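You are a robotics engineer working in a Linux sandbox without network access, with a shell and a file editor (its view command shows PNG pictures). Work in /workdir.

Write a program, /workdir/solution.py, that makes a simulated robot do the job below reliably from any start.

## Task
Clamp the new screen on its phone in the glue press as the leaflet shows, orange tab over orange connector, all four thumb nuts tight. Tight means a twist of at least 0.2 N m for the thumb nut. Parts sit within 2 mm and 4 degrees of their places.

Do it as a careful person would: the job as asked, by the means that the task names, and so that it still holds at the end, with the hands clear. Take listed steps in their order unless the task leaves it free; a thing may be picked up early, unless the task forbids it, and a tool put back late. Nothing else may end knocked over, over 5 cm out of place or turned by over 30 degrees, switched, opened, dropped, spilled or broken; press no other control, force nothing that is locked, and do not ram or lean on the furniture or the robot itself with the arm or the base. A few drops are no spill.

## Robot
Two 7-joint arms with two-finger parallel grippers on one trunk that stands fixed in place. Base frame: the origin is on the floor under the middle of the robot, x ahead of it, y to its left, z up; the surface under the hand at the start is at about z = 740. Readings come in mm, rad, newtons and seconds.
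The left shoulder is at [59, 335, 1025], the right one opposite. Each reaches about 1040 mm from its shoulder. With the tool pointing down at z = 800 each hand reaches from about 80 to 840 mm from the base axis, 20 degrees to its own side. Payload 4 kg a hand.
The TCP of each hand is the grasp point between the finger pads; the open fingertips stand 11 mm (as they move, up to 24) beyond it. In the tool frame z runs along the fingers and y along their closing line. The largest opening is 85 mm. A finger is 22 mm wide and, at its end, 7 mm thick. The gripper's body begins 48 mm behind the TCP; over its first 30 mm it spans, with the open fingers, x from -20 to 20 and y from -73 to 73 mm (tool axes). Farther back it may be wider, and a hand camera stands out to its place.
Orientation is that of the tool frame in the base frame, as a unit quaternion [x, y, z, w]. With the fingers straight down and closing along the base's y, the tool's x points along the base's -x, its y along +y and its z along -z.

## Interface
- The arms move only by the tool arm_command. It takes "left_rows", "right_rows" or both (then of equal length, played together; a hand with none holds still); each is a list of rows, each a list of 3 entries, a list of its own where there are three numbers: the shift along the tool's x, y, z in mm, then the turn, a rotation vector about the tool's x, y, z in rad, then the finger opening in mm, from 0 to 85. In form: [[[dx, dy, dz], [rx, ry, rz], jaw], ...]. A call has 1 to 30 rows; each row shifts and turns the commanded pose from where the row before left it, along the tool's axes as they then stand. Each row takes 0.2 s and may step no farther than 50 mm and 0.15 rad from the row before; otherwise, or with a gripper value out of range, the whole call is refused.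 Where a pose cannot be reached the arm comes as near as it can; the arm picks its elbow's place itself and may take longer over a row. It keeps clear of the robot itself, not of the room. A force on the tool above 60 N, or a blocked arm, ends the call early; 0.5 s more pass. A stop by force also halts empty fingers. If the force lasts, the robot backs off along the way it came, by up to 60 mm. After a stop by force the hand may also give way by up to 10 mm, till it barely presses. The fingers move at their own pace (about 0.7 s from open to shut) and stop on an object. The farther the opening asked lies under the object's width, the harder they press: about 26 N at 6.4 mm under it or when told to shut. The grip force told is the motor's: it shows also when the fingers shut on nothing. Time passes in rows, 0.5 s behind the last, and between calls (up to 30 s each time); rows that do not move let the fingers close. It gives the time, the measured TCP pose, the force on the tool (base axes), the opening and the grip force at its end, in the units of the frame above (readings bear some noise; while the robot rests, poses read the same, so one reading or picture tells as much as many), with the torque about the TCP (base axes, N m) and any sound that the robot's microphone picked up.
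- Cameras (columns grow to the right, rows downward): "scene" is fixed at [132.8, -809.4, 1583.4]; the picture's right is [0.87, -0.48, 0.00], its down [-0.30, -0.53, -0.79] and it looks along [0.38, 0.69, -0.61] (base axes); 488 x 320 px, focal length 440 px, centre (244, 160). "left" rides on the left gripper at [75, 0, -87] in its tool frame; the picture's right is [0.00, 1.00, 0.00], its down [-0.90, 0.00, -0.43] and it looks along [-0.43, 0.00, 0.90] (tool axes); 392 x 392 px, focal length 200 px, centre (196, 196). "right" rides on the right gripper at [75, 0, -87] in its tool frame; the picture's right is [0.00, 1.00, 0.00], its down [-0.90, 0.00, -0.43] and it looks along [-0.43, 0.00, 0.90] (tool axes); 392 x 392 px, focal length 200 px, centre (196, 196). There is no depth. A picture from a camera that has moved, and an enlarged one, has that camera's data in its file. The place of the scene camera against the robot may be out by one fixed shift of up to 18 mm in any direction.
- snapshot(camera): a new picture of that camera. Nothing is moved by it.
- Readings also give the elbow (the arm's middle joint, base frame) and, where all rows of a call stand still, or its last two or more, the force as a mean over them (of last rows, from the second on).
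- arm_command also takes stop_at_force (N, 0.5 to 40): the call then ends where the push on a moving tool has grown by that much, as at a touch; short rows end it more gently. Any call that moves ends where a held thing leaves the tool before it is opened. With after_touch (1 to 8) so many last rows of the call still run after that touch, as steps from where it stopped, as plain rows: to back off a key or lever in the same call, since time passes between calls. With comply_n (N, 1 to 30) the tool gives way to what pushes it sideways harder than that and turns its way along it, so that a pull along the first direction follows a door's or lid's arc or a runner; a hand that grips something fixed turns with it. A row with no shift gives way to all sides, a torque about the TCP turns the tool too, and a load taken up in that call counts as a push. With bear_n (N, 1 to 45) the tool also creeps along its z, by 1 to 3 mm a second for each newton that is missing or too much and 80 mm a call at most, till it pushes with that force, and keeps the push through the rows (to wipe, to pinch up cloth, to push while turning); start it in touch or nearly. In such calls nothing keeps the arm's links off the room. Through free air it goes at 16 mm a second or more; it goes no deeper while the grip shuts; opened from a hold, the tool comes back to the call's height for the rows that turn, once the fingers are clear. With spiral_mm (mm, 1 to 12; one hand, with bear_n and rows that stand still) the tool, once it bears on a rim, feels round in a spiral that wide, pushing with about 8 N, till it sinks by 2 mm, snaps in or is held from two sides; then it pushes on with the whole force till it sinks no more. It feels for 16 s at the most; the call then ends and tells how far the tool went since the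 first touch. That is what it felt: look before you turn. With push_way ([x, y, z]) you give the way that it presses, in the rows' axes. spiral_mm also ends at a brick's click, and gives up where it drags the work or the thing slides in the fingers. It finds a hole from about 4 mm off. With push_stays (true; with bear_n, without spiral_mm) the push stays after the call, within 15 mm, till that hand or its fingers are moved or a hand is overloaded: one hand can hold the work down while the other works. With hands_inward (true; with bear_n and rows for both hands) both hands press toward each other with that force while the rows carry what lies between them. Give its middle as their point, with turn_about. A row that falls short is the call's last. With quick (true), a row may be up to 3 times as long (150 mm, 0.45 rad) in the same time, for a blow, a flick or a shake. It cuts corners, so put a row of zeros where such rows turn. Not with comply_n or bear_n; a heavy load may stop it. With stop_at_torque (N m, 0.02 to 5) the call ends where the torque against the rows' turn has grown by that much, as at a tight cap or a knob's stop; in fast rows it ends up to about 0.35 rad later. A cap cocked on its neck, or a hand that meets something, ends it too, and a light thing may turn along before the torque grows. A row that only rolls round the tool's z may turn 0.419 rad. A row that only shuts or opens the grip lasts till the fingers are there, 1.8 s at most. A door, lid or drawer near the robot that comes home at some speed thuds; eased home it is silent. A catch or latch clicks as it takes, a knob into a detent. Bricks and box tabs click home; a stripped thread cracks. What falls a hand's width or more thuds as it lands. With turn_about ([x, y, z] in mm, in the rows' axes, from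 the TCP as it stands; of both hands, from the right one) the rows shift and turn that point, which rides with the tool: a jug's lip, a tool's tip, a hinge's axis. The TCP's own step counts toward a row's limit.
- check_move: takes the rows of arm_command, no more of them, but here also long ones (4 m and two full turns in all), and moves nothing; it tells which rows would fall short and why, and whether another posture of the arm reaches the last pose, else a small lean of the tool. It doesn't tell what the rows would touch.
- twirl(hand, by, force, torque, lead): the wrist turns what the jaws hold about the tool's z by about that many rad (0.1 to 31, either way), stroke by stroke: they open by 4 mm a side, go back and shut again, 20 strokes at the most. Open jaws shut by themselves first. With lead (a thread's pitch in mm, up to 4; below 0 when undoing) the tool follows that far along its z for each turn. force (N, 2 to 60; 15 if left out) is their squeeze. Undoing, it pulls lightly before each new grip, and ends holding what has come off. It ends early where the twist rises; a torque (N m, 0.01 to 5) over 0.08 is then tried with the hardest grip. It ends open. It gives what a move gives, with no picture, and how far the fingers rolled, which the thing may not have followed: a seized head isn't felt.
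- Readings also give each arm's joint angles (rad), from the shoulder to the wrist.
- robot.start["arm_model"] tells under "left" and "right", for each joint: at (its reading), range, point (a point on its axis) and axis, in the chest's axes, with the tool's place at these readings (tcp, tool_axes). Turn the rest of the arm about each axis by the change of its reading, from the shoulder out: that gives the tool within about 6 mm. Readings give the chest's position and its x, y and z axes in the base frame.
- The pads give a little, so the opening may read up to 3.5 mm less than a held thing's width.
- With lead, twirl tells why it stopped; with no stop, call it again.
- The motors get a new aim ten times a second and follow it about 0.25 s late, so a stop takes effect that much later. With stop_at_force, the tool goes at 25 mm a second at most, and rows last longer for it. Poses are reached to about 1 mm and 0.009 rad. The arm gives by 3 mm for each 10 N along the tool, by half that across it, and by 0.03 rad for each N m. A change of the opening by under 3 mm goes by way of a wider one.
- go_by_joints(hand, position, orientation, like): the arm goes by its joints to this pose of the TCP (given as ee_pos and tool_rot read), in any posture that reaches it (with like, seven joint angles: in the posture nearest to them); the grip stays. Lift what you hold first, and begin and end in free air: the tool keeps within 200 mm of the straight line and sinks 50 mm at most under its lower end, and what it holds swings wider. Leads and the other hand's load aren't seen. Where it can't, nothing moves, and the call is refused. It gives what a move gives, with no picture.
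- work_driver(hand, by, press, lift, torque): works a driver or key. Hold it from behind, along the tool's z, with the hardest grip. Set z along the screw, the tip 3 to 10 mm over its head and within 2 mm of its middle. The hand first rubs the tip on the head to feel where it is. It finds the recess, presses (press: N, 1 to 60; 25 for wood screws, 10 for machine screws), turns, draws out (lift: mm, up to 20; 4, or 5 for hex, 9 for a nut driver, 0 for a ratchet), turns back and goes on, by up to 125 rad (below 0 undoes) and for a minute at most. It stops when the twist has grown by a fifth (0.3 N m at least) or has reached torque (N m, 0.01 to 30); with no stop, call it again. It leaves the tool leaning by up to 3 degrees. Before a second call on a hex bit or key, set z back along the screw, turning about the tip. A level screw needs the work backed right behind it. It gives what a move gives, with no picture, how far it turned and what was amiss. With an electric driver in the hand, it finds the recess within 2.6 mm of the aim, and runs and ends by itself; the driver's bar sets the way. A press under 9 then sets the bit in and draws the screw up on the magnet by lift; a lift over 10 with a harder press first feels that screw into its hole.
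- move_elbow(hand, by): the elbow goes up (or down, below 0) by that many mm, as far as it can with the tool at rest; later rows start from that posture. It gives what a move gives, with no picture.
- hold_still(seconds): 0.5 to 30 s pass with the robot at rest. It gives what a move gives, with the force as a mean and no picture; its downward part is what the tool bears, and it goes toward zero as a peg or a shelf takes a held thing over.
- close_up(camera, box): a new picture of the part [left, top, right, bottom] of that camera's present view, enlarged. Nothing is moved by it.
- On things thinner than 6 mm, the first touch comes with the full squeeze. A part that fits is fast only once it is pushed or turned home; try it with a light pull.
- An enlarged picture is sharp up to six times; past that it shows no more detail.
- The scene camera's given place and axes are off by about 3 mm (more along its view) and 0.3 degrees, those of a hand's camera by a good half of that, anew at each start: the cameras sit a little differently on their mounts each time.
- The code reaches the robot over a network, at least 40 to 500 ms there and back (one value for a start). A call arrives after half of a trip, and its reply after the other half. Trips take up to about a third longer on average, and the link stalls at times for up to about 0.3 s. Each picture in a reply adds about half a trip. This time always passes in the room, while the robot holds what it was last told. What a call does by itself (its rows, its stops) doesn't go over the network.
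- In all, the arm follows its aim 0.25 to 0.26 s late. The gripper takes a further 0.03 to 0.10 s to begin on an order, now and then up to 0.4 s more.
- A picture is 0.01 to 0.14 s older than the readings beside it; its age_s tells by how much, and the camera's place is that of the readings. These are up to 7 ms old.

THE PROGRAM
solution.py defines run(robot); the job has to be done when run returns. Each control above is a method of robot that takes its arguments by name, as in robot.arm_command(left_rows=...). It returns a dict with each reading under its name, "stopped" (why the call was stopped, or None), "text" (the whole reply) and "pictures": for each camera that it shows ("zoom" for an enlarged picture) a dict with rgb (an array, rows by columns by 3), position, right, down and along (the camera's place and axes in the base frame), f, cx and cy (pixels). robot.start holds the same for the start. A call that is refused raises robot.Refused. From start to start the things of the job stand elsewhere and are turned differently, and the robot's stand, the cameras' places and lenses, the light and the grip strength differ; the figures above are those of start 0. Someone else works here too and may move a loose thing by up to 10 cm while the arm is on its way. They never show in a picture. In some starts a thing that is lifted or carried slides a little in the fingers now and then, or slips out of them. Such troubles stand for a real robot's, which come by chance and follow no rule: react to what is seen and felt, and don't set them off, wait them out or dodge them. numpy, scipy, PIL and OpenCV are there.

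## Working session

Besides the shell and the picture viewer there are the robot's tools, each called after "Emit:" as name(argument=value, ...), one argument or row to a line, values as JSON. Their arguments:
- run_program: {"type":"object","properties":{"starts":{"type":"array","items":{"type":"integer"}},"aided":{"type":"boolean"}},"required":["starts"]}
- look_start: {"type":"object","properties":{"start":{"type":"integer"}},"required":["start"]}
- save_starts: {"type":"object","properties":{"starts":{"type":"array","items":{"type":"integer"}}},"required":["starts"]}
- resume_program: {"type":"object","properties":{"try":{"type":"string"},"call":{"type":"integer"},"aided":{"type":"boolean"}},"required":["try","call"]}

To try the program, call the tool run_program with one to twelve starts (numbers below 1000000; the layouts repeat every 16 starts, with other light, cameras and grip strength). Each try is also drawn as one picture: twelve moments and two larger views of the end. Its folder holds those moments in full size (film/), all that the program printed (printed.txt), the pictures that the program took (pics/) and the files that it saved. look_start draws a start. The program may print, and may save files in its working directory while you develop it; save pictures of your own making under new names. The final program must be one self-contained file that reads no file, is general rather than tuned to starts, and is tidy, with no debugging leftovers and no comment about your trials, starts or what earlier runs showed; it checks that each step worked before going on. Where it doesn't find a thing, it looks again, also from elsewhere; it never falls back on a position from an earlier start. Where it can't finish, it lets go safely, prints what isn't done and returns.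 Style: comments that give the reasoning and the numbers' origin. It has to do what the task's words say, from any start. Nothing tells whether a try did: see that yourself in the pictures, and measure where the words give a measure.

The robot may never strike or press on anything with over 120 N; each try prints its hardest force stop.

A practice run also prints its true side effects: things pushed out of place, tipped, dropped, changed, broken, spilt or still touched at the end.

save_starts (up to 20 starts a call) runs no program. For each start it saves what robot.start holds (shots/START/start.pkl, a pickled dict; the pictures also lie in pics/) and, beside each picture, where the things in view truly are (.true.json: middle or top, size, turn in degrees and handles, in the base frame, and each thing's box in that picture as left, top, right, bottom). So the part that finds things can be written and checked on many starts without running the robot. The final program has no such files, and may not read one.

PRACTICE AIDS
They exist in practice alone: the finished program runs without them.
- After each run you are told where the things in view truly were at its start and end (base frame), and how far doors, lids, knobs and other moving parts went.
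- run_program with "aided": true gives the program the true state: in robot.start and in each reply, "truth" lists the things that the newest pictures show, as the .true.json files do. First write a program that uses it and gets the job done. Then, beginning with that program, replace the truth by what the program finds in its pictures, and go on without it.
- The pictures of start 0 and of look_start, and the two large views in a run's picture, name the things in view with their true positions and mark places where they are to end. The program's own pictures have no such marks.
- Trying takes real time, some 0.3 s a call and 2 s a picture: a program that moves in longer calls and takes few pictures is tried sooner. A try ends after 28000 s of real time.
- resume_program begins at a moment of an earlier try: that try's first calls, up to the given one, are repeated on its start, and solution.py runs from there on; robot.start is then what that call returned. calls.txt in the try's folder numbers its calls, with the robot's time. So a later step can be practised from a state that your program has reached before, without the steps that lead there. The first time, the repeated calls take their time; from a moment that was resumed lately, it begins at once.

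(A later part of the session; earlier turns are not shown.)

```bash
cd /workdir; cat dev/p4_plan.py
```

```text
# ------------------------------------------------------------------------------------------------
# What is known of the bench
# ------------------------------------------------------------------------------------------------

# Doubts about a pose, along and about the part's own axes.
ANY_POSE = (8, 8, 5, 0.1, 0.1, 0.1)
LYING_FLAT = (8, 8, 0.02, 1e-4, 1e-4, 0.1)
SEEN = 0.55  # a part counts as seen where this share of its edges fits


class Bench:
    def __init__(self):
        self.table = 740.0  # roughly; a touch on the press tells it exactly
        self.press = self.board = None
        self.loose, self.placed = [], []
        self.room = self.bare = None  # maps: distance from tall things, and from all but bare bench

    @property
    def parts(self):
        return [part for part in (self.press, self.board) if part] + self.loose + self.placed

    @property
    def top(self):
        """The height of the highest thing that a hand has to pass over."""
        return max(part.top for part in self.parts)

    def on_press(self, height, stud=(0, 0)):
        return self.press.pose @ level_pose(*stud, height)

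    def place(self, part):
        self.loose.remove(part)
        self.placed.append(part)

    def missing(self):
        """The kinds of which fewer parts are known than the job needs."""
        known = [part.kind for part in self.loose + self.placed]
        return [kind for kind, count in NEEDED.items() if known.count(kind) < count]

    def surface_under(self, kind, pose):
        """The height at which a part would lie flat at this place."""
        under = [part for part in (self.board, self.press, *self.placed)
                 if part and not part.kind.round and part.beside(pose[:3, 3])[0] < 0]
        if not under:
            return self.table
        if under[-1] is self.board and kind in (PHONE, SCREEN):
            return self.table + PEDESTAL_HEIGHT
        below = under[-1]  # what is not yet in the phone lies on its rim
        return below.pose[2, 3] + (MOULD_FLOOR if below.kind is MOULD else below.kind.size[2])

    def locate(self, kind, views, guess, reach, margin=0.08):
        """Fits a part's pose, and returns it with the share of edges that fit. The part is taken
        to lie flat, which is the more exact fit, unless a free pose does better by the margin."""
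        # A round part's turn is free, so the grips tried can be parallel to the press's sides.
        yaw = yaw_of(self.press.pose if kind.round else guess)
        flat = level_pose(*guess[:2, 3], self.surface_under(kind, guess), yaw)
        flat, flat_share = fit(kind, views, flat, LYING_FLAT, reach)
        # The phone's rim confuses the screen's edges too much to tell its height.
        on_phone = kind is SCREEN and self.placed and apart(flat, self.press.pose) < 6
        if flat_share > 1 - margin or on_phone:
            return flat, flat_share
        free, free_share = fit(kind, views, level_pose(*guess[:3, 3], yaw), ANY_POSE, reach)
        sunk = Part(kind, free).corners()[:, 2].min() < self.table - 3
        better = free_share > flat_share + margin and not sunk
        return (free, free_share) if better else (flat, flat_share)

    def find_press(self, views):
        for _, guess in search(PRESS, views, self.table + BASE_HEIGHT)[:3]:
            pose, share = fit(PRESS, views, guess, LYING_FLAT, 5)
            if share > 0.1:
                # The leaflet shows the orange ends at the right, which is towards -y.
                self.press = Part(PRESS, pose @ level_pose(yaw=np.pi * (pose[1, 0] > 0)))
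                return

    def find_loose(self, views):
        """Looks for each part that isn't known, large ones first: the orange tab would pass for a
        buffer and the plate's knob for a nut, but they lie inside the outlines found before."""
        if not self.board:
            for score, guess in search(BOARD, views, self.table)[:1]:
                if score > 0.6:
                    self.board = Part(BOARD, fit(BOARD, views, guess, LYING_FLAT)[0])
        for kind in self.missing():
            if kind.round and self.room is None:
                self.draw_maps(views)
            heights = [self.table, self.table + PEDESTAL_HEIGHT][::-1 if kind in (PHONE, SCREEN) else 1]
            if self.placed:  # it may have fallen on the stack
                heights.append(self.surface_under(kind, self.press.pose))
            for height in heights:
                if kind in self.missing():
                    self.find(kind, views, height)
        if self.room is None:
            self.draw_maps(views)

    def find(self, kind, views, height):
        for score, guess in search(kind, views, height):
            if score < 0.45 or kind not in self.missing():
                break
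            if not self.taken(kind, guess):
                best = sorted(views, key=lambda view: -self.sees(view, Part(kind, guess)))[:3]
                pose, share = self.locate(kind, best, guess, 6, margin=0.4)
                if share > 0.45 and not self.taken(kind, pose):
                    self.loose.append(Part(kind, pose))

    @staticmethod
    def sees(view, part):
        """How well a view shows a part: how much of it, and how near."""
        return view.shows(view.project(part.corners())).mean() - apart(view.pose, part.pose) / 1000

    def taken(self, kind, pose):
        """Whether what seems a part at this pose is rather a piece of something known."""
        if kind.round and look_up(self.room, pose[:3, 3]) < -10:
            return True
        for other in self.loose + self.placed:
            if other.kind is kind or (other.kind is PLATE and kind is NUT):
                if apart(other.pose, pose) < 0.8 * kind.size[1]:
                    return True
            elif other.kind in (PHONE, SCREEN) and (kind.round or other in self.loose):
                if other.beside(pose[:3, 3])[0] < 3:
                    return True
        return False

    def draw_maps(self, views):
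        """All that is neither blue bench, dark floor nor a known part is taken to be tall: the
        wall, the leaflet on its stand, the rack, and whatever no view shows."""
        def distance_from(area):
            return cv2.distanceTransform(1 - area.astype(np.uint8), cv2.DIST_L2, 3)

        rgb, points = top_view(views, self.table), map_points(self.table)
        lit = rgb.max(-1) > 0.25
        blue = likeness('blue', rgb) > 0.5
        strange = lit & ~blue | (rgb.max(-1) == 0)
        for part in self.parts:
            strange &= part.beside(points)[0] > 12
        tall = cv2.morphologyEx(strange.astype(np.uint8), cv2.MORPH_CLOSE, np.ones((5, 5)))
        tall = cv2.morphologyEx(tall, cv2.MORPH_OPEN, np.ones((33, 33)))  # wider than a nut
        self.room = distance_from(tall) - distance_from(1 - tall)
        self.bare = distance_from(cv2.medianBlur((~(lit & blue)).astype(np.uint8), 5))

    def free_spot(self, kind):
        """A clear place in front of the robot, where both hands reach straight down."""
        spots = np.array(list(product(range(380, 640, 10), range(-200, 210, 10), [self.table])))
        gaps = np.min([part.beside(spots)[0] for part in self.parts] + [look_up(self.bare, spots)], 0)
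        gaps = np.minimum(gaps, np.hypot(*kind.size[:2]) / 2 + 45)
        best = np.argmax(gaps - 0.02 * np.linalg.norm(spots - (540, 0, self.table), axis=1))
        return level_pose(*spots[best], yaw_of(self.press.pose))

    def around(self, part, pose):
        """What a hand must keep off when it holds the part at this pose. The stack that the part
        lies on is no such thing: its layers are made to be gripped where they lie."""
        gaps = {other: other.beside(pose[:3, 3])[0] for other in self.parts if other is not part}
        return [other for other, gap in gaps.items()
                if gap < 100 and not (gap < 0 and other in self.placed)]

    def crowding(self, points, obstacles):
        """The cost of having the hand's points where they are; infinite if they touch a thing."""
        gaps = np.array([part.clearance(points) for part in obstacles]
                        + [4 * (points[:, 2].min() - self.table + 2)])
        if gaps.min() < 1:
            return np.inf
        tall = look_up(self.room, points).min()
        return 0.08 * (np.maximum(6 - gaps, 0) ** 2).sum() + 0.05 * max(25 - tall, 0)


# ------------------------------------------------------------------------------------------------
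# Choosing hand and grip. Costs only rank the choices; 1 is about as bad as a lean of 8 degrees.
# ------------------------------------------------------------------------------------------------

FINGER_ROOM = 10.0  # the fingers come and go with 5 mm to spare on each side
WORKING_LEAN, MOST_LEAN = np.radians([20, 30])  # at the press, and to fetch a part from far out
FIRST_SWING = 0.7   # a nut is set on with room to turn it by twice this angle


@lru_cache(maxsize=None)
def holds(kind, most_lean):
    """The ways to grip a kind of part, as (cost, the tool's pose in the part's frame). The tool
    may lean about the line along which its fingers close, so that the pads stay upright."""
    by_middle = kind.round or kind is PLATE  # a round thing is gripped, from any side
    headings = np.arange(0, 2 * np.pi, np.pi / 12) if by_middle else (0, np.pi)
    leans = np.arange(0 if by_middle else -most_lean, most_lean + 0.01, np.radians(5))
    shifts = (0, -4, 4) if by_middle else (0, -10, 10, -20, 20)
    ways = []
    for heading, lean, shift, lift in product(headings, leans, shifts, (0, 1.2)[:2 - kind.round]):
        # The height sets the fingertips' lower corner at kind.tips.
        height = tip_reach(kind.grip) * np.cos(lean) + FINGER_HALF_WIDTH * abs(np.sin(lean))
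        # A leaning pad meets the part nearer to that corner; half of this is made up for.
        slant = (height - 5) * np.tan(lean) / 2
        if by_middle and abs(shift - slant) > 7:
            continue
        hold = tool_pose((shift + slant, 0, kind.tips + lift + height), 0, (0, lean, 0))
        cost = 7 * abs(lean) + abs(shift) * (0.12 if by_middle else 0.03) + lift
        ways.append((cost, level_pose(yaw=heading) @ hold))
    return ways


def awkwardness(arm, tool, slack=0):
    """The cost of a pose for an arm; infinite where the arm doesn't get there."""
    over_the_middle = -arm.side * tool[1, 3]
    short = arm.stretch(raised(tool, 15)) - (REACH - 3)  # each mm of it tips the tool by 0.2 degrees
    if short > slack or over_the_middle > 220 or not LEAST_ROLL <= arm.roll_at(tool) <= MOST_ROLL:
        return np.inf
    inward = -tool[:2, 2] @ (tool[:2, 3] - arm.shoulder[:2]) / apart(tool, pose_of(arm.shoulder))
    # An inward lean swings the elbow out.
    return 0.002 * over_the_middle + 10 * max(inward, 0) + 0.4 * max(short, 0)


def rolled(arm, pose, hold, roll):
    """A round part's pose, turned about the vertical so that the tool that holds it has this roll."""
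    turn = rotation((roll - arm.roll_at(pose @ hold)) * UP)
    return pose_of(pose[:3, 3], turn @ pose[:3, :3])


@dataclass
class Plan:
    cost: float
    arm: Arm
    part: Part
    hold: np.ndarray  # the tool's pose in the part's frame
    goal: np.ndarray  # the part's pose at the end


def best_plan(bench, arms, part, goal, start=None, obstacles=()):
    """The easiest way to bring a part to a goal with one grip, or None."""
    kind, options = part.kind, []
    start = part.pose if start is None else start
    onto_press = goal[2, 3] > bench.table + 1
    swing = FIRST_SWING if kind is NUT and onto_press else 0
    for arm, (cost, hold) in product(arms, holds(kind, WORKING_LEAN if onto_press else MOST_LEAN)):
        pick = start @ hold
        cost += awkwardness(arm, pick, slack=12)
        if cost == np.inf:
            continue
        if kind.round:  # with the camera on the far side, a lean is outward
            ends = [rolled(arm, goal, hold, np.pi + swing)]
            cost += np.inf if arm.stretch(rolled(arm, goal, hold, np.pi - swing) @ hold) > REACH else 0
        else:
            ends = [goal @ level_pose(yaw=yaw) for yaw in np.arange(0, 6, kind.period)]
        for end in ends:
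            rolls = arm.roll, arm.roll_at(pick), arm.roll_at(end @ hold)
            # The orange end is best seen from the camera's side, the tool's +x.
            seen_badly = kind in (PHONE, SCREEN) and hold[0, 0] < 0
            total = cost + awkwardness(arm, end @ hold) + 0.1 * abs(np.diff(rolls)).sum() + seen_badly
            options.append(Plan(total, arm, part, hold, end))

    # Clearance takes long to work out, so only for plans that can still win.
    points = hand_points(kind.grip + FINGER_ROOM, kind.grip)
    at_start, at_goal = [bench.around(part, pose) + list(obstacles) for pose in (start, goal)]
    best = None
    for plan in sorted(options, key=lambda plan: plan.cost):
        if plan.cost >= (best.cost if best else np.inf):
            break
        plan.cost += bench.crowding(carry(start @ plan.hold, points), at_start)
        if plan.cost < (best.cost if best else np.inf):
            plan.cost += bench.crowding(carry(plan.goal @ plan.hold, points), at_goal)
        if plan.cost < (best.cost if best else np.inf):
            best = plan
    return best


def fingertip_at(arm, point, heading):
    """The tool's pose with its shut fingertips at a point, leaning as far as the reach asks."""
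    tool = tool_pose(point + tip_reach(0) * UP, heading)
    for _ in range(2):
        tool = arm.within_reach(tool)
        tips = carry(tool, [(x, y, tip_reach(0)) for x in (-11, 11) for y in (-7.5, 7.5)])
        tool = shifted(tool, point - (*tips[:, :2].mean(0), tips[:, 2].min()))
    return tool


def best_pull(bench, arm, part):
    """For a flat part that lies too far out to be gripped: how to draw it nearer with the shut
    fingertips behind one of its sides. Returns the tool's first pose and the way, or None."""
    length, width, _ = part.kind.size
    outline = filled(block((-length / 2, length / 2), (-width / 2, width / 2), (1.5, 1.5)), 4)
    others = [other for other in bench.parts if other is not part]
    spot, home = bench.free_spot(part.kind), pose_of(arm.shoulder)
    choices = []
    for side_middle in np.array([(length, 0, 0), (-length, 0, 0), (0, width, 0), (0, -width, 0)]) / 2:
        behind = carry(part.pose, side_middle)
        out = (behind - part.pose[:3, 3]) * (1, 1, 0) / np.linalg.norm(side_middle)
        headings = yaw_of(part.pose) + np.arange(4) * np.pi / 2
        heading = min(headings, key=lambda h: abs(wrapped(h - arm.bearing(behind) - np.pi)))
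        # The fingertips are 11 mm to their side, and come down with 6 mm to spare.
        first = fingertip_at(arm, behind + 17 * out + 2 * UP, heading)
        for way in range(0, 100, 6):
            moved = shifted(part.pose, -way * out)
            gain = apart(part.pose, home) - apart(moved, home)
            if (gain < 0 or min(other.clearance(carry(moved, outline)) for other in others) < 2 or
                    bench.crowding(carry(shifted(first, -way * out), hand_points(0, 0)), others) > 9):
                break
            if gain > 5:  # best is a place where it can be gripped, else the nearest
                plan = best_plan(bench, [arm], part, spot, start=moved)
                choices.append((plan.cost + way / 100 if plan else 100 - gain / 10, first, -way * out))
    return min(choices, key=lambda choice: choice[0])[1:] if choices else None
```

```bash
cd /workdir; head -n 330 dev/p5_job.py
```

```text
# ------------------------------------------------------------------------------------------------
# The job
# ------------------------------------------------------------------------------------------------

FIRM, LIGHT = 9.0, 3.5  # the opening asked lies this far under a part's width: 26 N and about 10 N
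SNUG, TIGHT = 0.12, 0.30  # N m. The task asks for 0.2, and the torque reading is good to 0.03.
# Where to try next, along and across the press, when a part doesn't go in.
RETRIES = [(0, 0), (0, 0), (0.5, 0), (-0.5, 0), (0, 0.5), (0, -0.5)]


class Job:
    def __init__(self, robot):
        self.robot = robot
        self.arms = self.left, self.right = Arm(robot, 'left'), Arm(robot, 'right')
        self.bench = Bench()
        self.active = None  # the arm that is out over the bench
        self.carrying = None  # the plan for the part in its fingers
        self.surveys = 0

    # ---- Getting about -------------------------------------------------------------------------

    def park(self, arm):
        """Up and in, before the arm's own shoulder: clear of the other arm's ground."""
        spot = (390, 370, 1000) if arm is self.left else (350, -480, 1000)
        if apart(arm.pose, pose_of(spot)) > 30:
            roll = np.clip(arm.roll, 1.0, 5.3)
            self.travel(arm, tool_pose(spot, arm.bearing(spot) + roll))

    def use(self, arm):
        if self.active is not arm:
            self.park(self.right if arm is self.left else self.left)
            self.active = arm

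    def travel(self, arm, goal, hang=60.0):
        """Goes to a pose, or straight above it, at a height where all that hangs so far under the
        TCP clears the things on the bench."""
        height = (self.bench.top if self.bench.press else 900) + hang
        if arm.pose[2, 3] < height - 3:
            arm.rise(height - arm.pose[2, 3])
        arm.move(raised(goal, max(height - goal[2, 3], 0)))
        arm.raise_elbow()

    # ---- Looking the bench over ----------------------------------------------------------------

    def survey(self):
        """Pictures of the whole bench from 390 mm above it. Each new survey is made from other
        places, so that what was hidden or lay in a glare shows."""
        forward, aside = [(0, 0), (45, -60), (-70, 40)][self.surveys % 3]
        self.surveys += 1
        stations = [(self.left, 335), (self.left, 40), (self.right, -255)]
        views = []
        for arm, y in stations[::-1] if self.active is self.right else stations:
            self.use(arm)
            arm.jaw = 60.0
            self.travel(arm, tool_pose((590 + forward, y + aside, 1040), 1.5 * np.pi))
            # The upper half of the picture is free of fingers and looks nearly straight down.
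            views += [arm.close_up((left, 0, left + 220, 220)) for left in (0, 172)]
        return views

    def rivet_views(self, arm):
        """Close-ups of the press from three sides, at three heights."""
        self.use(arm)
        press, views = self.bench.press, []
        stands = [(1.2, 125, -25), (3.1, 110, 0), (5.0, 140, 25)]
        for roll, height, aside in stands[::-1] if arm.roll > np.pi else stands:
            spot = press.pose[:3, 3] + height * UP
            tool = arm.within_reach(tool_pose(spot, arm.bearing(spot) + roll))
            self.travel(arm, nudged(tool, (-45, aside, 0, 0, 0, 0)))
            views.append(arm.look(press.corners(5)))
        return views

    def touch(self, arm, spot, heading):
        """The height of the surface at a spot, felt with shut fingers that start above it."""
        tool = fingertip_at(arm, spot, heading)
        if arm.feel(raised(tool, 5)):
            arm.rise(4)
        if not arm.touch_down(20):
            raise Trouble('the press is not where it was seen')
        return min(carry(arm.pose, body.reshape(-1, 3))[:, 2].min() for body in finger_bodies(0))

    def touch_press(self, arm):
        """The height of the press's base: a picture alone can't tell it from a shift of the
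        camera along its view."""
        spot = self.bench.press.pose[:3, 3]
        heading = arm.bearing(spot) + arm.roll
        arm.jaw = 0.0
        self.travel(arm, fingertip_at(arm, spot, heading))
        return self.touch(arm, spot, heading)

    def calibrate(self):
        """Finds how both cameras sit on their hands, and the press's exact place, from its rivets."""
        press = self.bench.press
        views = self.rivet_views(self.right) + self.rivet_views(self.left)
        height = self.touch_press(self.left)
        self.bench.table = height - BASE_HEIGHT
        guess = raised(press.pose, height - press.pose[2, 3])
        sightings = []
        for view in views:
            seen_at, _ = fit(PRESS, [view], guess, (3, 3, 3, 0.005, 0.005, 0.02), 5)
            sightings.append(sight(RIVET_EDGES, view, seen_at, 1.0))

        def misses(changes):
            for arm, change in zip(self.arms, changes[3:].reshape(2, 6)):
                arm.camera.mount = nudged(NOMINAL_MOUNT, change)
            press.pose = guess @ level_pose(changes[0], changes[1], 0, changes[2])
            return np.concatenate([sighting.misses(press.pose) for sighting in sightings])

        # The cameras are said to be off by some 2 mm and 0.2 degrees.
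        spread = np.r_[5, 5, 0.03, np.tile([1.5, 1.5, 1.5, 0.004, 0.004, 0.004], 2)]
        left_over = misses(robust_solve(misses, spread, 0.25, np.zeros(15)))
        if (abs(left_over) < 0.5).sum() < 0.4 * len(views) * len(RIVET_EDGES.points):
            raise Trouble('the rivets of the press are not seen well')

    def get_bearings(self):
        views = self.survey()
        self.bench.find_press(views)
        if not self.bench.press:
            raise Trouble('the press is not found')
        self.calibrate()
        self.bench.find_loose(views)

    def look_again(self):
        self.bench.loose = []
        self.bench.find_loose(self.survey())

    # ---- Picking up ----------------------------------------------------------------------------

    def pick(self, plan, goal):
        """Grips the plan's part after two looks at it. Returns the plan as it was carried out, or
        None if the first look shows that this hand can't bring it to the goal."""
        arm, part, bench = plan.arm, plan.part, self.bench
        kind = part.kind
        self.use(arm)
        arm.jaw = kind.grip + FINGER_ROOM
        self.travel(arm, part.pose @ plan.hold)
        views = [arm.look(part.corners(15))]
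        part.pose, share = bench.locate(kind, views, part.pose, 8)
        if share < SEEN:
            raise Trouble(f'the {kind.name} is no longer where it was')
        plan = best_plan(bench, [arm], part, goal)
        if plan is None:
            return None
        if np.linalg.norm(change_between(arm.pose, part.pose @ plan.hold)[3:]) > 0.05:
            self.travel(arm, part.pose @ plan.hold)

        if arm.feel(raised(part.pose @ plan.hold, kind.size[2] + 4)):
            raise Trouble(f'something is in the way to the {kind.name}')
        views.append(arm.look(part.corners(6)))
        before = part.pose
        part.pose, share = bench.locate(kind, views, before, 2.5)
        if fit(kind, views[-1:], part.pose, (0.3, 0.3, 0.3, 0.003, 0.003, 0.003), 1.5)[1] < SEEN:
            raise Trouble(f'the {kind.name} has been moved')
        grip = part.pose @ plan.hold
        if arm.feel(grip, step=3, force=4):
            if arm.pose[2, 3] > grip[2, 3] + 2.5:
                raise Trouble(f'a finger has met something beside the {kind.name}')
            grip = raised(grip, arm.pose[2, 3] - grip[2, 3] + 1)
        arm.settle(grip, [(0, 0, 0)], 0.5 if kind is SCREEN else 0.8)
        if kind is SCREEN:  # fingers that shut at full pace ride up over so thin an edge
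            arm.set_jaw(kind.grip + 2)
            arm.set_jaw(kind.grip - LIGHT)
        arm.set_jaw(kind.grip - FIRM)
        self.check_grip(arm, kind)
        plan.hold = inverse(part.pose) @ arm.pose
        self.carrying = plan
        return plan

    @staticmethod
    def check_grip(arm, kind):
        # The pads give, so the opening may read up to 3.5 mm less than the part's width.
        if not -4 < arm.width - kind.grip < 2:
            raise Trouble(f'the {kind.name} is not in the fingers')

    # ---- Putting in place ----------------------------------------------------------------------

    def measure_hold(self, plan, height=None):
        """Looks how the part sits in the fingers. Its height is given where it rests on something."""
        arm, kind = plan.arm, plan.part.kind
        self.check_grip(arm, kind)
        view = arm.look(Part(kind, arm.pose @ inverse(plan.hold)).corners(5))
        guess = view.tool @ inverse(plan.hold)
        # The pads fix it across them; it can slide along them and tip about the closing line.
        spread = np.array([2, 2, 1.5, 0.02, 0.02, 0.03] if kind.round or kind is PLATE else
                          [3, 0.7, 1.5, 0.005, 0.05, 0.01])
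        if height is not None:
            guess, spread[2] = raised(guess, height - guess[2, 3]), 0.1
        pose, share = fit(kind, [view], guess, spread, 4)
        if share < SEEN:
            raise Trouble(f'the {kind.name} has slipped in the fingers')
        plan.hold = inverse(pose) @ view.tool

    def height_over_goal(self, plan):
        return (plan.arm.pose @ inverse(plan.hold))[2, 3] - plan.goal[2, 3]

    def line_up(self, plan, height, offset=(0, 0), tolerance=0.5):
        """Brings the held part to a height over its goal."""
        arm, kind = plan.arm, plan.part.kind
        tool = raised(plan.goal @ level_pose(*offset), height) @ plan.hold
        if arm.feel(tool):
            self.check_grip(arm, kind)
        ends = [(0, 0, 0)] if kind.round else [(-50, 0, 0), (50, 0, 0)]
        arm.settle(tool, carry(inverse(plan.hold), ends), tolerance)

    def bring_over(self, plan, entry):
        """Carries the part to just over the height at which it meets its guides. It is measured
        in the fingers after the way there, and again after the way down."""
        arm, kind = plan.arm, plan.part.kind
        self.travel(arm, plan.goal @ plan.hold, hang=plan.hold[2, 3] + 14)
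        self.measure_hold(plan)
        if arm.feel(raised(plan.goal, entry + 3) @ plan.hold):
            self.check_grip(arm, kind)
            raise Trouble(f'the {kind.name} has met something on its way down')
        self.measure_hold(plan)

    def lower(self, plan, entry):
        """Lowers the part until it rests at its goal; lifts it and tries again if it sits up."""
        arm, kind = plan.arm, plan.part.kind
        for offset in RETRIES:
            self.line_up(plan, entry + 1.2, offset)
            if not arm.touch_down(3.7):
                # It is in its guides now, where it may rub a little.
                arm.feel(raised(arm.aim, -self.height_over_goal(plan) - 3), step=1.5, force=6)
            self.check_grip(arm, kind)
            height = self.height_over_goal(plan)
            if height < 1:
                return
            arm.feel(raised(arm.aim, max(entry + 2 - height, 1)))
            self.measure_hold(plan)
        raise Trouble(f'the {kind.name} does not go into its place')

    def let_go(self, plan):
        """Opens, draws back, and looks whether the part lies at its goal."""
        arm, part, kind = plan.arm, plan.part, plan.part.kind
        part.pose = arm.pose @ inverse(plan.hold)
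        arm.set_jaw(kind.grip + FINGER_ROOM - 2)
        self.carrying = None
        arm.rise(kind.size[2] + 8)
        view = arm.look(part.corners(5))
        # The phone's rim confuses the screen's edges too much to tell its height.
        spread = (2, 2, 0.1, 1e-3, 1e-3, 0.03) if kind is SCREEN else (2, 2, 0.7, 0.01, 0.01, 0.03)
        pose, share = fit(kind, [view], plan.goal, spread, 3)
        if share < SEEN:
            raise Trouble(f'the {kind.name} is not seen in its place')
        part.pose = pose
        off = change_between(plan.goal, pose)
        return np.hypot(*off[:2]) < 1.4 and abs(off[2]) < 1.0 and np.linalg.norm(off[3:]) < 0.03

    def pull_nearer(self, part):
        arm = min(self.arms, key=lambda arm: apart(part.pose, pose_of(arm.shoulder)))
        pull = None if part.kind.round or part.kind is PLATE else best_pull(self.bench, arm, part)
        if pull is None:
            raise Trouble(f'the {part.kind.name} cannot be gripped where it lies')
        first, way = pull
        self.use(arm)
        arm.jaw = 0.0
        self.travel(arm, first)
        if arm.feel(first):
            raise Trouble(f'there is no room behind the {part.kind.name}')
        if arm.feel(shifted(first, way * (1 + 6 / np.linalg.norm(way))), step=3):
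            raise Trouble(f'the {part.kind.name} does not slide')
        arm.move(shifted(arm.aim, -3 * way / np.linalg.norm(way)))
        part.pose = shifted(part.pose, way)

    def set_aside(self, part):
        """Moves a part towards a clear place from which either hand can take it."""
        spot = self.bench.free_spot(part.kind)
        plan = best_plan(self.bench, self.arms, part, spot)
        if plan is None:
            return self.pull_nearer(part)
        plan = self.pick(plan, spot)
        if plan:
            self.bring_over(plan, 0)
            self.lower(plan, 0)
            self.let_go(plan)

    def take(self, kind, goal):
        """Grips the loose part of this kind that is easiest to bring to the goal."""
        for _ in range(6):
            parts = [part for part in self.bench.loose if part.kind is kind]
            parts = [part for part in parts if apart(part.pose, goal) < 20] or parts  # one in the way
            if not parts:
                raise Trouble(f'no {kind.name} is found')
            plans = [best_plan(self.bench, self.arms, part, goal) for part in parts]
            if not any(plans):
                self.set_aside(parts[0])
            elif self.pick(min(filter(None, plans), key=lambda plan: plan.cost), goal):
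                return self.carrying
        raise Trouble(f'the {kind.name} cannot be brought to its place')

    def put(self, kind, goal, entry):
        """Puts a part at a goal, where it meets its guides at the height entry above it."""
        for _ in range(3):
            plan = self.take(kind, goal)
            self.bring_over(plan, entry)
            self.lower(plan, entry)
            if self.let_go(plan):
                return self.bench.place(plan.part)
        raise Trouble(f'the {kind.name} does not lie right')

    def put_screen(self):
        """The fingertips stop on the phone's rim, so the screen drops the last 2 mm. It has half
        a millimetre to spare on each side; if it stays on the rim, it is taken and set anew."""
        for _ in range(4):
            plan = self.take(SCREEN, self.on_layer(PHONE, SCREEN_LEVEL))
            self.look_at_phone(plan)
            plan.goal = self.on_layer(PHONE, SCREEN_LEVEL)
            self.bring_over(plan, 14)  # there its edges are still seen apart from the phone's
            plan.arm.feel(raised(plan.goal, 4) @ plan.hold)
            plan.arm.touch_down(8)
            self.check_grip(plan.arm, SCREEN)
            self.line_up(plan, self.height_over_goal(plan) + 0.4, tolerance=0.22)
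            if self.let_go(plan) and self.seated(plan):
                plan.part.pose = plan.goal
                return self.bench.place(plan.part)
        raise Trouble('the screen does not drop into the phone')

    def look_at_phone(self, plan):
        """The phone has some play in the mould, and may have shifted since it was last seen."""
        arm, phone = plan.arm, self.layer(PHONE)
        beside = level_pose(-70 * np.sign(plan.hold[0, 0])) @ plan.hold
        self.travel(arm, plan.goal @ beside, hang=plan.hold[2, 3] + 14)
        view = arm.look(phone.corners())
        view.hide(Part(SCREEN, view.tool @ inverse(plan.hold)).corners(3))
        pose, share = fit(PHONE, [view], phone.pose, LYING_FLAT, 3)
        # This look is from farther off than the first, so it counts only if it differs clearly.
        if share > SEEN and abs(Part(PHONE, pose).corners() - phone.corners()).max() > 0.35:
            phone.pose = pose

    def seated(self, plan):
        """Feels at two opposite corners whether an edge of the screen rides on the phone's rim,
```

```bash
cd /workdir; tail -n +331 dev/p5_job.py
```

```text
        which is 1.3 mm high."""
        arm, top = plan.arm, raised(plan.goal, SCREEN.size[2])
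        arm.set_jaw(0)
        for corner in ((36, 12, 0), (-36, -12, 0)):
            height = self.touch(arm, carry(top, corner), heading_of(plan.goal @ plan.hold))
            arm.rise(5)
            print('HEIGHT', height - top[2, 3])
            if height > top[2, 3] + 0.65:
                return False
        return True

    def clear_round_press(self, plate):
        """Sets aside the small parts that would be hard to get at once the plate is on."""
        for part in [part for part in self.bench.loose if part.kind.round]:
            if plate.beside(part.pose[:3, 3])[0] < 45:
                spot = self.bench.free_spot(part.kind)
                now, later = [best_plan(self.bench, self.arms, part, spot, obstacles=more) for more in ([], [plate])]
                if now and (later is None or later.cost > now.cost + 1):
                    self.set_aside(part)

    # ---- The nuts ------------------------------------------------------------------------------

    def start_nut(self, stud):
        """Sets a nut on a stud and turns it until it has taken the thread."""
        goal = self.bench.on_press(STUD_HEIGHT, stud)
        plan = self.take(NUT, goal)
        arm = plan.arm
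        self.bring_over(plan, 0)
        for offset in RETRIES:
            self.line_up(plan, 1.2, offset, 0.4)
            arm.touch_down(self.height_over_goal(plan) + 2.5)
            self.check_grip(arm, NUT)
            self.measure_hold(plan, goal[2, 3])
            if apart(arm.pose @ inverse(plan.hold), plan.goal @ level_pose(*offset)) < 0.6:
                turn = min(arm.free_turn(goal), 2.5)
                arm.play([np.zeros(6)] * 2 + arm.turning(goal, turn, ROW_TURN), bear_n=4)
                # A nut that is on the thread holds against a light pull.
                if arm.feel(raised(arm.aim, 5), step=1, force=7):
                    self.check_grip(arm, NUT)
                    break
            else:
                arm.feel(raised(arm.aim, 3))
        else:
            raise Trouble('a thumb nut does not take the thread')
        arm.set_jaw(NUT.grip + FINGER_ROOM)
        self.carrying = None
        plan.part.pose = goal
        self.bench.place(plan.part)

    def turning_grip(self, nut):
        """The arm, lean and range of rolls that give the longest strokes about a nut's axis."""
        choices = []
        for arm, lean in product(self.arms, (0, WORKING_LEAN)):
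            height = tip_reach(NUT.grip) * np.cos(lean) + FINGER_HALF_WIDTH * np.sin(lean)
            hold = tool_pose((0, 0, height), 0, (0, lean, 0))
            rolls = [roll for roll in np.linspace(LEAST_ROLL + 0.01, MOST_ROLL - 0.01, 53)
                     if awkwardness(arm, rolled(arm, nut.pose, hold, roll) @ hold) < 1]
            if rolls:
                merit = np.ptp(rolls) + 0.05 * (arm is self.active) - 0.1 * lean
                choices.append((merit, arm, hold, max(rolls), np.ptp(rolls)))
        if not choices:
            raise Trouble('a stud is out of reach')
        return max(choices, key=lambda choice: choice[0])[1:]

    def tighten(self, nut, torque):
        """Turns a nut stroke by stroke until it resists with the torque. Returns how far it went."""
        arm, hold, first, sweep = self.turning_grip(nut)
        fast = torque < TIGHT
        if not fast:
            first, sweep = min(first, np.pi + 0.75), min(sweep, 1.5)
        self.use(arm)
        arm.jaw = NUT.grip + FINGER_ROOM
        self.travel(arm, rolled(arm, nut.pose, hold, first) @ hold)
        if arm.feel(rolled(arm, nut.pose, hold, first) @ hold):
            raise Trouble('the fingers do not get round a thumb nut')
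        turned = 0.0
        while turned < 2 * np.pi * 11:  # the thread above a buffer is 8 turns long
            arm.settle(rolled(arm, nut.pose, hold, first) @ hold, [(0, 0, 0)], 0.5)
            arm.set_jaw(NUT.grip - (LIGHT if fast else FIRM))
            self.check_grip(arm, NUT)
            roll = arm.roll
            stopped = arm.play(arm.turning(nut.pose, sweep, ROW_ROLL if fast else 0.06), stop_at_torque=torque)
            twist, stroke = arm.torque[2], roll - arm.roll
            turned += stroke
            nut.pose = raised(nut.pose, -PITCH * stroke / (2 * np.pi))
            arm.set_jaw(NUT.grip + FINGER_ROOM)
            if stopped:
                return turned
            arm.play(arm.turning(nut.pose, -stroke, ROW_ROLL))
        raise Trouble('a thumb nut turns without getting tight')

    # ---- The whole -----------------------------------------------------------------------------

    def layer(self, kind):
        return next(part for part in self.bench.placed if part.kind is kind)

    def on_layer(self, kind, level):
        """The place for a layer, aimed at the one below it as that was seen to lie."""
        below, press = self.layer(kind).pose, self.bench.press.pose
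        turn = np.pi * (below[:2, 0] @ press[:2, 0] < 0)  # the mould may lie either way round
        return level_pose(*below[:2, 3], press[2, 3] + level, yaw_of(below) + turn)

    def steps(self):
        """The leaflet's steps, as (what is done, how)."""
        bench = self.bench
        yield 'look the bench over', self.get_bearings
        yield 'mould into the press', lambda: self.put(MOULD, bench.on_press(0), GUIDE_HEIGHT)
        yield 'phone into the mould', lambda: self.put(PHONE, self.on_layer(MOULD, PHONE_LEVEL), MOULD.size[2] - MOULD_FLOOR)
        yield 'screen onto the phone', self.put_screen
        yield 'pad onto the screen', lambda: self.put(PAD, self.on_layer(SCREEN, PAD_LEVEL), 0)
        yield 'make room round the press', lambda: self.clear_round_press(Part(PLATE, bench.on_press(PLATE_LEVEL)))
        yield 'plate onto the studs', lambda: self.put(PLATE, bench.on_press(PLATE_LEVEL), STUD_HEIGHT - PLATE_LEVEL)
        # The studs farthest from the right arm come first, while there is a choice of parts.
        studs = sorted(STUDS, key=lambda stud: (-stud[1], stud[0]))
        for stud in studs:
            yield 'buffer onto a stud', lambda stud=stud: self.put(BUFFER, bench.on_press(BUFFER_LEVEL, stud), STUD_HEIGHT - BUFFER_LEVEL)
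        for stud in studs:
            yield 'nut onto a stud', lambda stud=stud: self.start_nut(stud)
        for torque in (SNUG, TIGHT, TIGHT):
            for stud in STUDS:
                yield 'tighten', lambda stud=stud, torque=torque: print('turned', self.tighten(self.nut_on(stud), torque))

    def nut_on(self, stud):
        return min((part for part in self.bench.placed if part.kind is NUT),
                   key=lambda nut: apart(nut.pose, self.bench.on_press(0, stud)))

    def free_hand(self):
        """Sets down on the bench what the hand still holds, and opens it."""
        arm, plan, self.carrying = self.active, self.carrying, None
        if plan and arm.width > arm.jaw + 3:
            spot = self.bench.free_spot(plan.part.kind)
            tool = rolled(arm, spot, plan.hold, np.pi) @ plan.hold
            self.travel(arm, tool)
            arm.feel(raised(tool, -5), step=3, force=4)
        if arm:
            arm.set_jaw(arm.width + FINGER_ROOM - 2)

    def attempt(self, name, step):
        """Does a step, looking the bench over anew after each mishap. Tells whether it is done."""
        for failures in range(6):
            try:
                if failures:
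                    self.free_hand()
                    if self.bench.room is not None:
                        self.look_again()
                step()
                return True
            except (Trouble, self.robot.Refused) as trouble:
                print(f'{name}: {trouble}')
        return False

    def withdraw(self):
        self.free_hand()
        for arm in self.arms:
            self.park(arm)


def run(robot):
    job = Job(robot)
    steps = list(job.steps())
    while steps and job.attempt(*steps[0]):
        steps.pop(0)
    try:
        job.withdraw()
    except (Trouble, robot.Refused) as trouble:
        print(f'The hands may not be clear: {trouble}')
    if steps:
        print('Not done: ' + '; '.join(name for name, _ in steps))
    else:
        print('The screen is clamped on its phone, with all four thumb nuts tight.')
```

```bash
cd /workdir; cat dev/build.py dev/hooks.py dev/ed.py dev/pr.sh; cat dev/off.py; ls dev runs; sed -n 340,460p runs/012_start0/calls.txt | cut -c1-200 | head -130
```

```text
"""build.py final | dev [v=1] [until=N] [resume=runs/xxx:step] [extra=file]"""
import sys,pickle,base64,zlib,glob
o=dict(a.split('=') for a in sys.argv[2:])
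src=''.join(open(f'/workdir/dev/{p}.py').read() for p in('p1_model','p2_vision','p3_arm','p4_plan','p5_job'))
if sys.argv[1]=='dev':
    src+=f"\nVERBOSE={o.get('v',0)}\nUNTIL={o.get('until',999)}\nRESUME=None\n"
    if 'resume' in o:
        run,step=o['resume'].split(':'); run=glob.glob(f'/workdir/runs/{run}*')[0]
        st=pickle.load(open(run+'/log.pkl','rb'))['states'][int(step)]
        src+=f"import pickle,base64,zlib\nRESUME=({step},pickle.loads(zlib.decompress(base64.b64decode({base64.b64encode(zlib.compress(pickle.dumps(st)))!r}))))\n"
        print('resume',run,'call',st['calls'])
    if 'extra' in o: src+=open(o['extra']).read()
    src+=open('/workdir/dev/hooks.py').read()
open('/workdir/solution.py','w').write(src)
compile(src,'solution.py','exec')
print(len(src.splitlines()),'lines')

# ================= development hooks (never in the final file) =================
import pickle, time as _time, traceback, os, base64
np.set_printoptions(precision=2, suppress=True, linewidth=200)
DEV = dict(calls=0, t=0.0, step='', log=[], t0=_time.time())
def _sh(p): return f'{p[:3,3]} yaw {np.degrees(yaw_of(p)):.2f} tilt {np.degrees(p[:2,2])}'
class _Robot:
    def __init__(s, r): s.r = r; s.start = r.start; s.Refused = r.Refused
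    def __getattr__(s, n):
        f = getattr(s.r, n)
        def g(**k):
            DEV['calls'] += 1
            rep = f(**k)
            if 'time_s' in rep: DEV['t'] = rep['time_s']
            if n not in ('close_up', 'snapshot'):
                h = k.get('hand') or ('left' if 'left_rows' in k else 'right')
                o = {a: b for a, b in k.items() if not a.endswith('rows')}
                rows = k.get(h + '_rows', [])
                st = rep['stopped']
                if VERBOSE or (st and 'as much as was asked' not in st) or n != 'arm_command':
                    print(f"    #{DEV['calls']} t{DEV['t']:.1f} {n[:6]} {h[0]} n{len(rows)} {o} p{np.array(rep[h+'_ee_pos'])} w{rep[h+'_grip_width']} g{rep[h+'_grip_force']} F{np.array(rep[h+'_contact_force'])} T{np.array(rep[h+'_wrist_torque'])} el{np.round(rep[h+'_elbow'])} q7 {rep[h+'_joint angles'][6]}", (st or '')[:110], {a: b for a, b in rep.items() if not a.startswith(('left', 'right', 'chest', 'time_s', 'text', 'stopped', 'pictures', 'truth'))} or '')
            return rep
        return g
_follow = Arm.follow_aim
def follow_aim(self, changes, cut):
    a = self.aim
    for c in changes: a = nudged(a, c)
    if VERBOSE > 1: print('        err', self.pose[:3, 3] - a[:3, 3], change_between(a, self.pose)[3:] * 1e3)
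    _follow(self, changes, cut)
Arm.follow_aim = follow_aim
_close_up = Arm.close_up
def close_up(self, box):
    v = _close_up(self, box); v.n = DEV['calls']; v.hand = self.name
    return v
Arm.close_up = close_up
_fit = fit
def fit(kind, views, guess, spread, reach=7.0):
    pose, share = _fit(kind, views, guess, spread, reach)
    if VERBOSE or share < 0.7: print(f"   fit {kind.name} v{[v.n for v in views]} {_sh(pose)} share {share:.2f} moved {change_between(guess,pose)[:3]}")
    DEV['log'].append(dict(step=DEV['step'], kind=kind.name, views=[v.n for v in views], guess=guess, spread=spread, reach=reach, pose=pose, share=share))
    for v in views:
        if not getattr(v, 'saved', False):
            v.saved = True
            DEV.setdefault('views', {})[v.n] = dict(rgb=np.round(v.rgb * v.camera.level).astype(np.uint8), level=v.camera.level, focus=v.focus, centre=v.centre, stated=v.stated_tool, hidden=np.packbits(v.hidden), opening=v.opening, hand=v.hand)
    return pose, share
_best_plan = best_plan
def best_plan(bench, arms, part, goal, start=None, obstacles=()):
    p = _best_plan(bench, arms, part, goal, start, obstacles)
    if (VERBOSE or p is None) and start is None: print('   plan', part.kind.name, part.pose[:2,3], p and f'{p.arm.name} cost {p.cost:.2f} lean {np.degrees(np.linalg.norm(lean_of(p.hold))):.0f} hold {p.hold[:3,3]} rolls {p.arm.roll_at(part.pose@p.hold):.2f} {p.arm.roll_at(p.goal@p.hold):.2f}')
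    return p
_KINDS = {k.name: k for k in (PRESS, BOARD, *NEEDED)}
def _state(job):
    b = job.bench; pk = lambda p: p and (p.kind.name, p.pose)
    d = {k: v for k, v in vars(job).items() if k not in ('robot', 'arms', 'left', 'right', 'bench', 'active', 'carrying')}
    return dict(job=d, table=b.table, press=pk(b.press), board=pk(b.board), loose=[pk(p) for p in b.loose], placed=[pk(p) for p in b.placed],
                room=None if b.room is None else np.clip(b.room, -100, 100)[::2, ::2].astype(np.int8), bare=None if b.bare is None else np.clip(b.bare, -100, 120)[::2, ::2].astype(np.int8),
                active=job.active and job.active.name, arms=[dict(jaw=a.jaw, cam=dict(vars(a.camera)), lens={k: (v[:, :1, :1] if k == 'rgb' else v) for k, v in a.lens.items()}) for a in job.arms], calls=DEV['calls'])
def _restore(job, s):
    b = job.bench; up = lambda p: p and Part(_KINDS[p[0]], p[1])
    vars(job).update(s['job']); b.table = s['table']; b.press = up(s['press']); b.board = up(s['board']); b.loose = [up(p) for p in s['loose']]; b.placed = [up(p) for p in s['placed']]
    big = lambda m: None if m is None else np.kron(m, np.ones((2, 2)))
    b.room, b.bare = big(s['room']), big(s['bare'])
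    job.active = s['active'] and getattr(job, s['active'])
    for a, d in zip(job.arms, s['arms']): a.jaw = d['jaw']; vars(a.camera).update(d['cam'])
    DEV['calls'] = s['calls']
_steps = Job.steps
STATES = {}
def _dump(job):
    pickle.dump(dict(log=DEV['log'], views=DEV.get('views', {}), states=STATES, cams={a.name: dict(vars(a.camera)) for a in job.arms}), open('log.pkl', 'wb'))
def steps(self):
    DEV['job'] = self
    if RESUME: _restore(self, RESUME[1])
    for i, (name, step) in enumerate(_steps(self)):
        if RESUME and i < RESUME[0]: continue
        if i > UNTIL: return
        def wrapped_step(i=i, name=name, step=step):
            DEV['step'] = f'{i} {name}'; STATES.setdefault(i, _state(self))
            print(f"== {i} {name} call {DEV['calls']} t {DEV['t']:.0f} real {_time.time()-DEV['t0']:.0f} cpu {_time.process_time():.0f}")
            try:
                r = step()
            except Trouble as e:
                print('  TROUBLE', e, 'call', DEV['calls']); raise
            STATES[i + 1] = _state(self)
            if i == 0:
                print('  table', round(self.bench.table, 2), 'mounts', [change_between(NOMINAL_MOUNT, a.camera.mount) * [1, 1, 1, 1e3, 1e3, 1e3] for a in self.arms])
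                for p in self.bench.parts: print('  ', p.kind.name, _sh(p.pose))
            elif self.bench.placed and i < 15: print('   ->', self.bench.placed[-1].kind.name, change_between(self.bench.press.pose, self.bench.placed[-1].pose)[:3], _sh(self.bench.placed[-1].pose))
            return r
        yield name, wrapped_step
Job.steps = steps
_run = run
def run(robot):
    if RESUME and 'left' not in robot.start.get('pictures', {}):
        robot.start['pictures'] = {n: dict(d['lens'], rgb=np.zeros((392, 392, 3))) for n, d in zip(('left', 'right'), RESUME[1]['arms'])}
    try:
        _run(_Robot(robot))
    except Exception:
        print(traceback.format_exc()[-1500:])
    finally:
        print(f"END call {DEV['calls']} t {DEV['t']:.0f} real {_time.time()-DEV['t0']:.0f}")
        if 'job' in DEV: _dump(DEV['job'])
def edit(p, *pairs):
    p='/workdir/dev/'+p+'.py'; s=open(p).read()
    for a,b in zip(pairs[::2],pairs[1::2]):
        assert s.count(a)==1,(p,s.count(a),a[:80])
        s=s.replace(a,b)
    open(p,'w').write(s)
def between(p,start,end,new):
    p='/workdir/dev/'+p+'.py'; s=open(p).read()
    assert s.count(start)==1,(p,s.count(start),start)
    i=s.index(start); j=s.index(end,i+1) if end else len(s)
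    open(p,'w').write(s[:i]+new+s[j:])
#!/bin/bash
# pr.sh run from to : compact print
sed -E "s/arm_co //; s/\{'stop_at_force': ([0-9.]+)\}/f\1/; s/ el\[[^]]*\] q7 [-0-9.]+//; s/stopped in row/ROW/; s/\((left|right) hand\): the force on the tool changed.*//; s/ +/ /g; s/ \{\}//" /workdir/runs/$1*/printed.txt | sed -n "$2,$3p" | cut -c1-${4:-170}
# offline access to a run's views and states
import sys,pickle,time,glob; sys.path.insert(0,'/workdir'); sys.path.insert(0,'/workdir/dev')
exec(''.join(open(f'/workdir/dev/{p}.py').read() for p in('p1_model','p2_vision','p3_arm','p4_plan','p5_job')))
from PIL import Image
from mont import mont
np.set_printoptions(precision=2,suppress=True,linewidth=170)
KINDS={k.name:k for k in (PRESS,BOARD,*NEEDED)}
def show(p): return f'{p[:3,3]} yaw {np.degrees(yaw_of(p)):.2f} tilt {np.degrees(p[:2,2])}'
class Run:
    def __init__(s,name):
        s.dir=glob.glob(f'/workdir/runs/{name}*')[0]; s.d=pickle.load(open(s.dir+'/log.pkl','rb')); s.log=s.d['log']; s.states=s.d['states']
        s.cams={}
        for h,c in s.d['cams'].items():
            s.cams[h]=Camera.__new__(Camera); vars(s.cams[h]).update(c)
    def view(s,n):
        d=s.d['views'][n]; v=View.__new__(View); v.camera=s.cams[d['hand']]; v.opening=d['opening']; v.rgb=d['rgb'].astype(np.float32)/np.float32(d['level'])
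        v.focus=d['focus']; v.centre=d['centre']; v.stated_tool=d['stated']; v.n=n
        v.hidden=np.unpackbits(d['hidden'])[:v.rgb.shape[0]*v.rgb.shape[1]].reshape(v.rgb.shape[:2]); return v
    def bench(s,i):
        st=s.states[i]; b=Bench(); up=lambda p:p and Part(KINDS[p[0]],p[1])
        b.table=st['table']; b.press=up(st['press']); b.board=up(st['board']); b.loose=[up(p) for p in st['loose']]; b.placed=[up(p) for p in st['placed']]
        big=lambda m:None if m is None else np.kron(m,np.ones((2,2)))
        b.room,b.bare=big(st['room']),big(st['bare']); return b
    def last_fit(s,n): return [l for l in s.log if l['views'][-1]==n][-1]
def overlay(view,kind=None,pose=None,k=1,gamma=.8):
    im=(255*np.clip(view.rgb*view.camera.level/255,0,1)**gamma).astype(np.uint8)
    im[view.hidden>0]=(im[view.hidden>0]*.8+[40,0,40]).astype(np.uint8)
    im=cv2.resize(im,None,fx=k,fy=k,interpolation=cv2.INTER_CUBIC)
    for e in (kind.edges if kind else []):
        s=sight(e,view,pose,.9)
        for u,m in zip(s.pixels,s.misses(pose)): cv2.circle(im,tuple(int(x) for x in np.round((u+.5)*k-.5)),1,(0,255,0) if abs(m)<.25 else (255,0,0),-1)
    cv2.putText(im,str(view.n),(4,14),0,.5,(255,255,0),1)
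    return Image.fromarray(im)
def sheet(run,ns,cols=3,k=1,out='/workdir/pics/m1.png'):
    ims=[]
    for n in ns:
        l=run.last_fit(n); ims.append(overlay(run.view(n),KINDS[l['kind']],l['pose'],k))
    mont(ims,out,cols,1)
if __name__=='__main__' and len(sys.argv)>3 and sys.argv[1]=='sheet':
    sheet(Run(sys.argv[2]),[int(a) for a in sys.argv[5:]],int(sys.argv[3]),float(sys.argv[4]))
dev:
an1.py
an2.py
an3.py
an4.py
an5.py
an6.py
base0.py
build.py
ed.py
hooks.py
layouts.py
off.py
p1_model.py
p2_vision.py
p3_arm.py
p4_plan.py
p5_job.py
pr.sh
t1.py
t2.py
t3.py
t4.py
t5.py
t6.py
t7.py
t8.py
x1.py
x2.py

runs:
002_start0
003_start5
004_start0
005_start0
006_start0
007_start0
008_start0
009_start0
010_start0
011_start0
012_start0
340 488.4 s arm_command
341 491.7 s arm_command
342 493.2 s arm_command
343 494.1 s arm_command
344 494.3 s close_up
345 496.6 s arm_command
346 500.9 s arm_command
347 502.8 s arm_command
348 503.0 s close_up
349 507.4 s arm_command
350 507.6 s close_up
351 509.7 s arm_command
352 510.6 s arm_command
353 511.4 s arm_command
354 513.2 s arm_command
355 514.4 s arm_command
356 516.5 s arm_command
357 516.6 s close_up
358 518.3 s arm_command
359 518.5 s close_up
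360 519.5 s arm_command
361 520.4 s arm_command
362 521.9 s arm_command
363 522.1 s close_up
364 523.2 s arm_command
365 524.1 s arm_command
366 525.0 s arm_command
367 525.8 s arm_command
368 526.7 s arm_command
369 527.7 s arm_command
370 528.8 s arm_command
371 529.7 s arm_command
372 530.6 s arm_command
373 531.5 s arm_command
374 532.3 s arm_command
375 533.8 s arm_command
376 534.0 s close_up
377 535.1 s arm_command
378 536.0 s arm_command
379 536.8 s arm_command
380 538.1 s arm_command
381 538.4 s close_up
382 539.5 s arm_command
383 540.4 s arm_command
384 541.3 s arm_command
385 542.2 s arm_command
386 543.1 s arm_command
387 544.0 s arm_command
388 544.8 s arm_command
389 545.7 s arm_command
390 546.6 s arm_command
391 547.5 s arm_command
392 548.4 s arm_command
393 549.3 s arm_command
394 550.2 s arm_command
395 551.0 s arm_command
396 551.9 s arm_command
397 552.8 s arm_command
398 553.7 s arm_command
399 554.6 s arm_command
400 555.5 s arm_command
401 556.3 s arm_command
402 557.5 s arm_command
403 558.7 s arm_command
404 559.9 s arm_command
405 561.1 s arm_command
406 562.3 s arm_command
407 563.5 s arm_command
408 564.9 s arm_command
409 565.1 s close_up
410 566.6 s arm_command
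411 567.5 s arm_command
412 568.4 s arm_command
413 569.2 s arm_command
414 570.1 s arm_command
415 571.0 s arm_command
416 571.9 s arm_command
417 572.7 s arm_command
418 573.6 s arm_command
419 575.3 s arm_command
420 575.5 s close_up
421 580.6 s arm_command
422 582.5 s arm_command
423 585.2 s arm_command
424 587.1 s arm_command
425 589.3 s arm_command
426 590.2 s arm_command
427 591.0 s arm_command
428 591.9 s arm_command
429 592.8 s arm_command
430 593.7 s arm_command
431 594.6 s arm_command
432 595.5 s arm_command
433 596.3 s arm_command
434 597.2 s arm_command
435 598.1 s arm_command
436 599.0 s arm_command
437 599.9 s arm_command
438 600.8 s arm_command
439 601.6 s arm_command
440 602.5 s arm_command
441 603.4 s arm_command
442 604.3 s arm_command
443 605.2 s arm_command
444 606.0 s arm_command
445 606.9 s arm_command
446 607.8 s arm_command
447 608.7 s arm_command
448 610.4 s arm_command
449 610.5 s close_up
450 611.6 s arm_command
451 612.5 s arm_command
452 614.8 s arm_command
453 621.5 s arm_command
454 623.7 s arm_command
455 624.8 s arm_command
456 626.1 s arm_command
457 630.0 s arm_command
458 630.1 s close_up
459 630.4 s close_up
460 633.4 s arm_command
```

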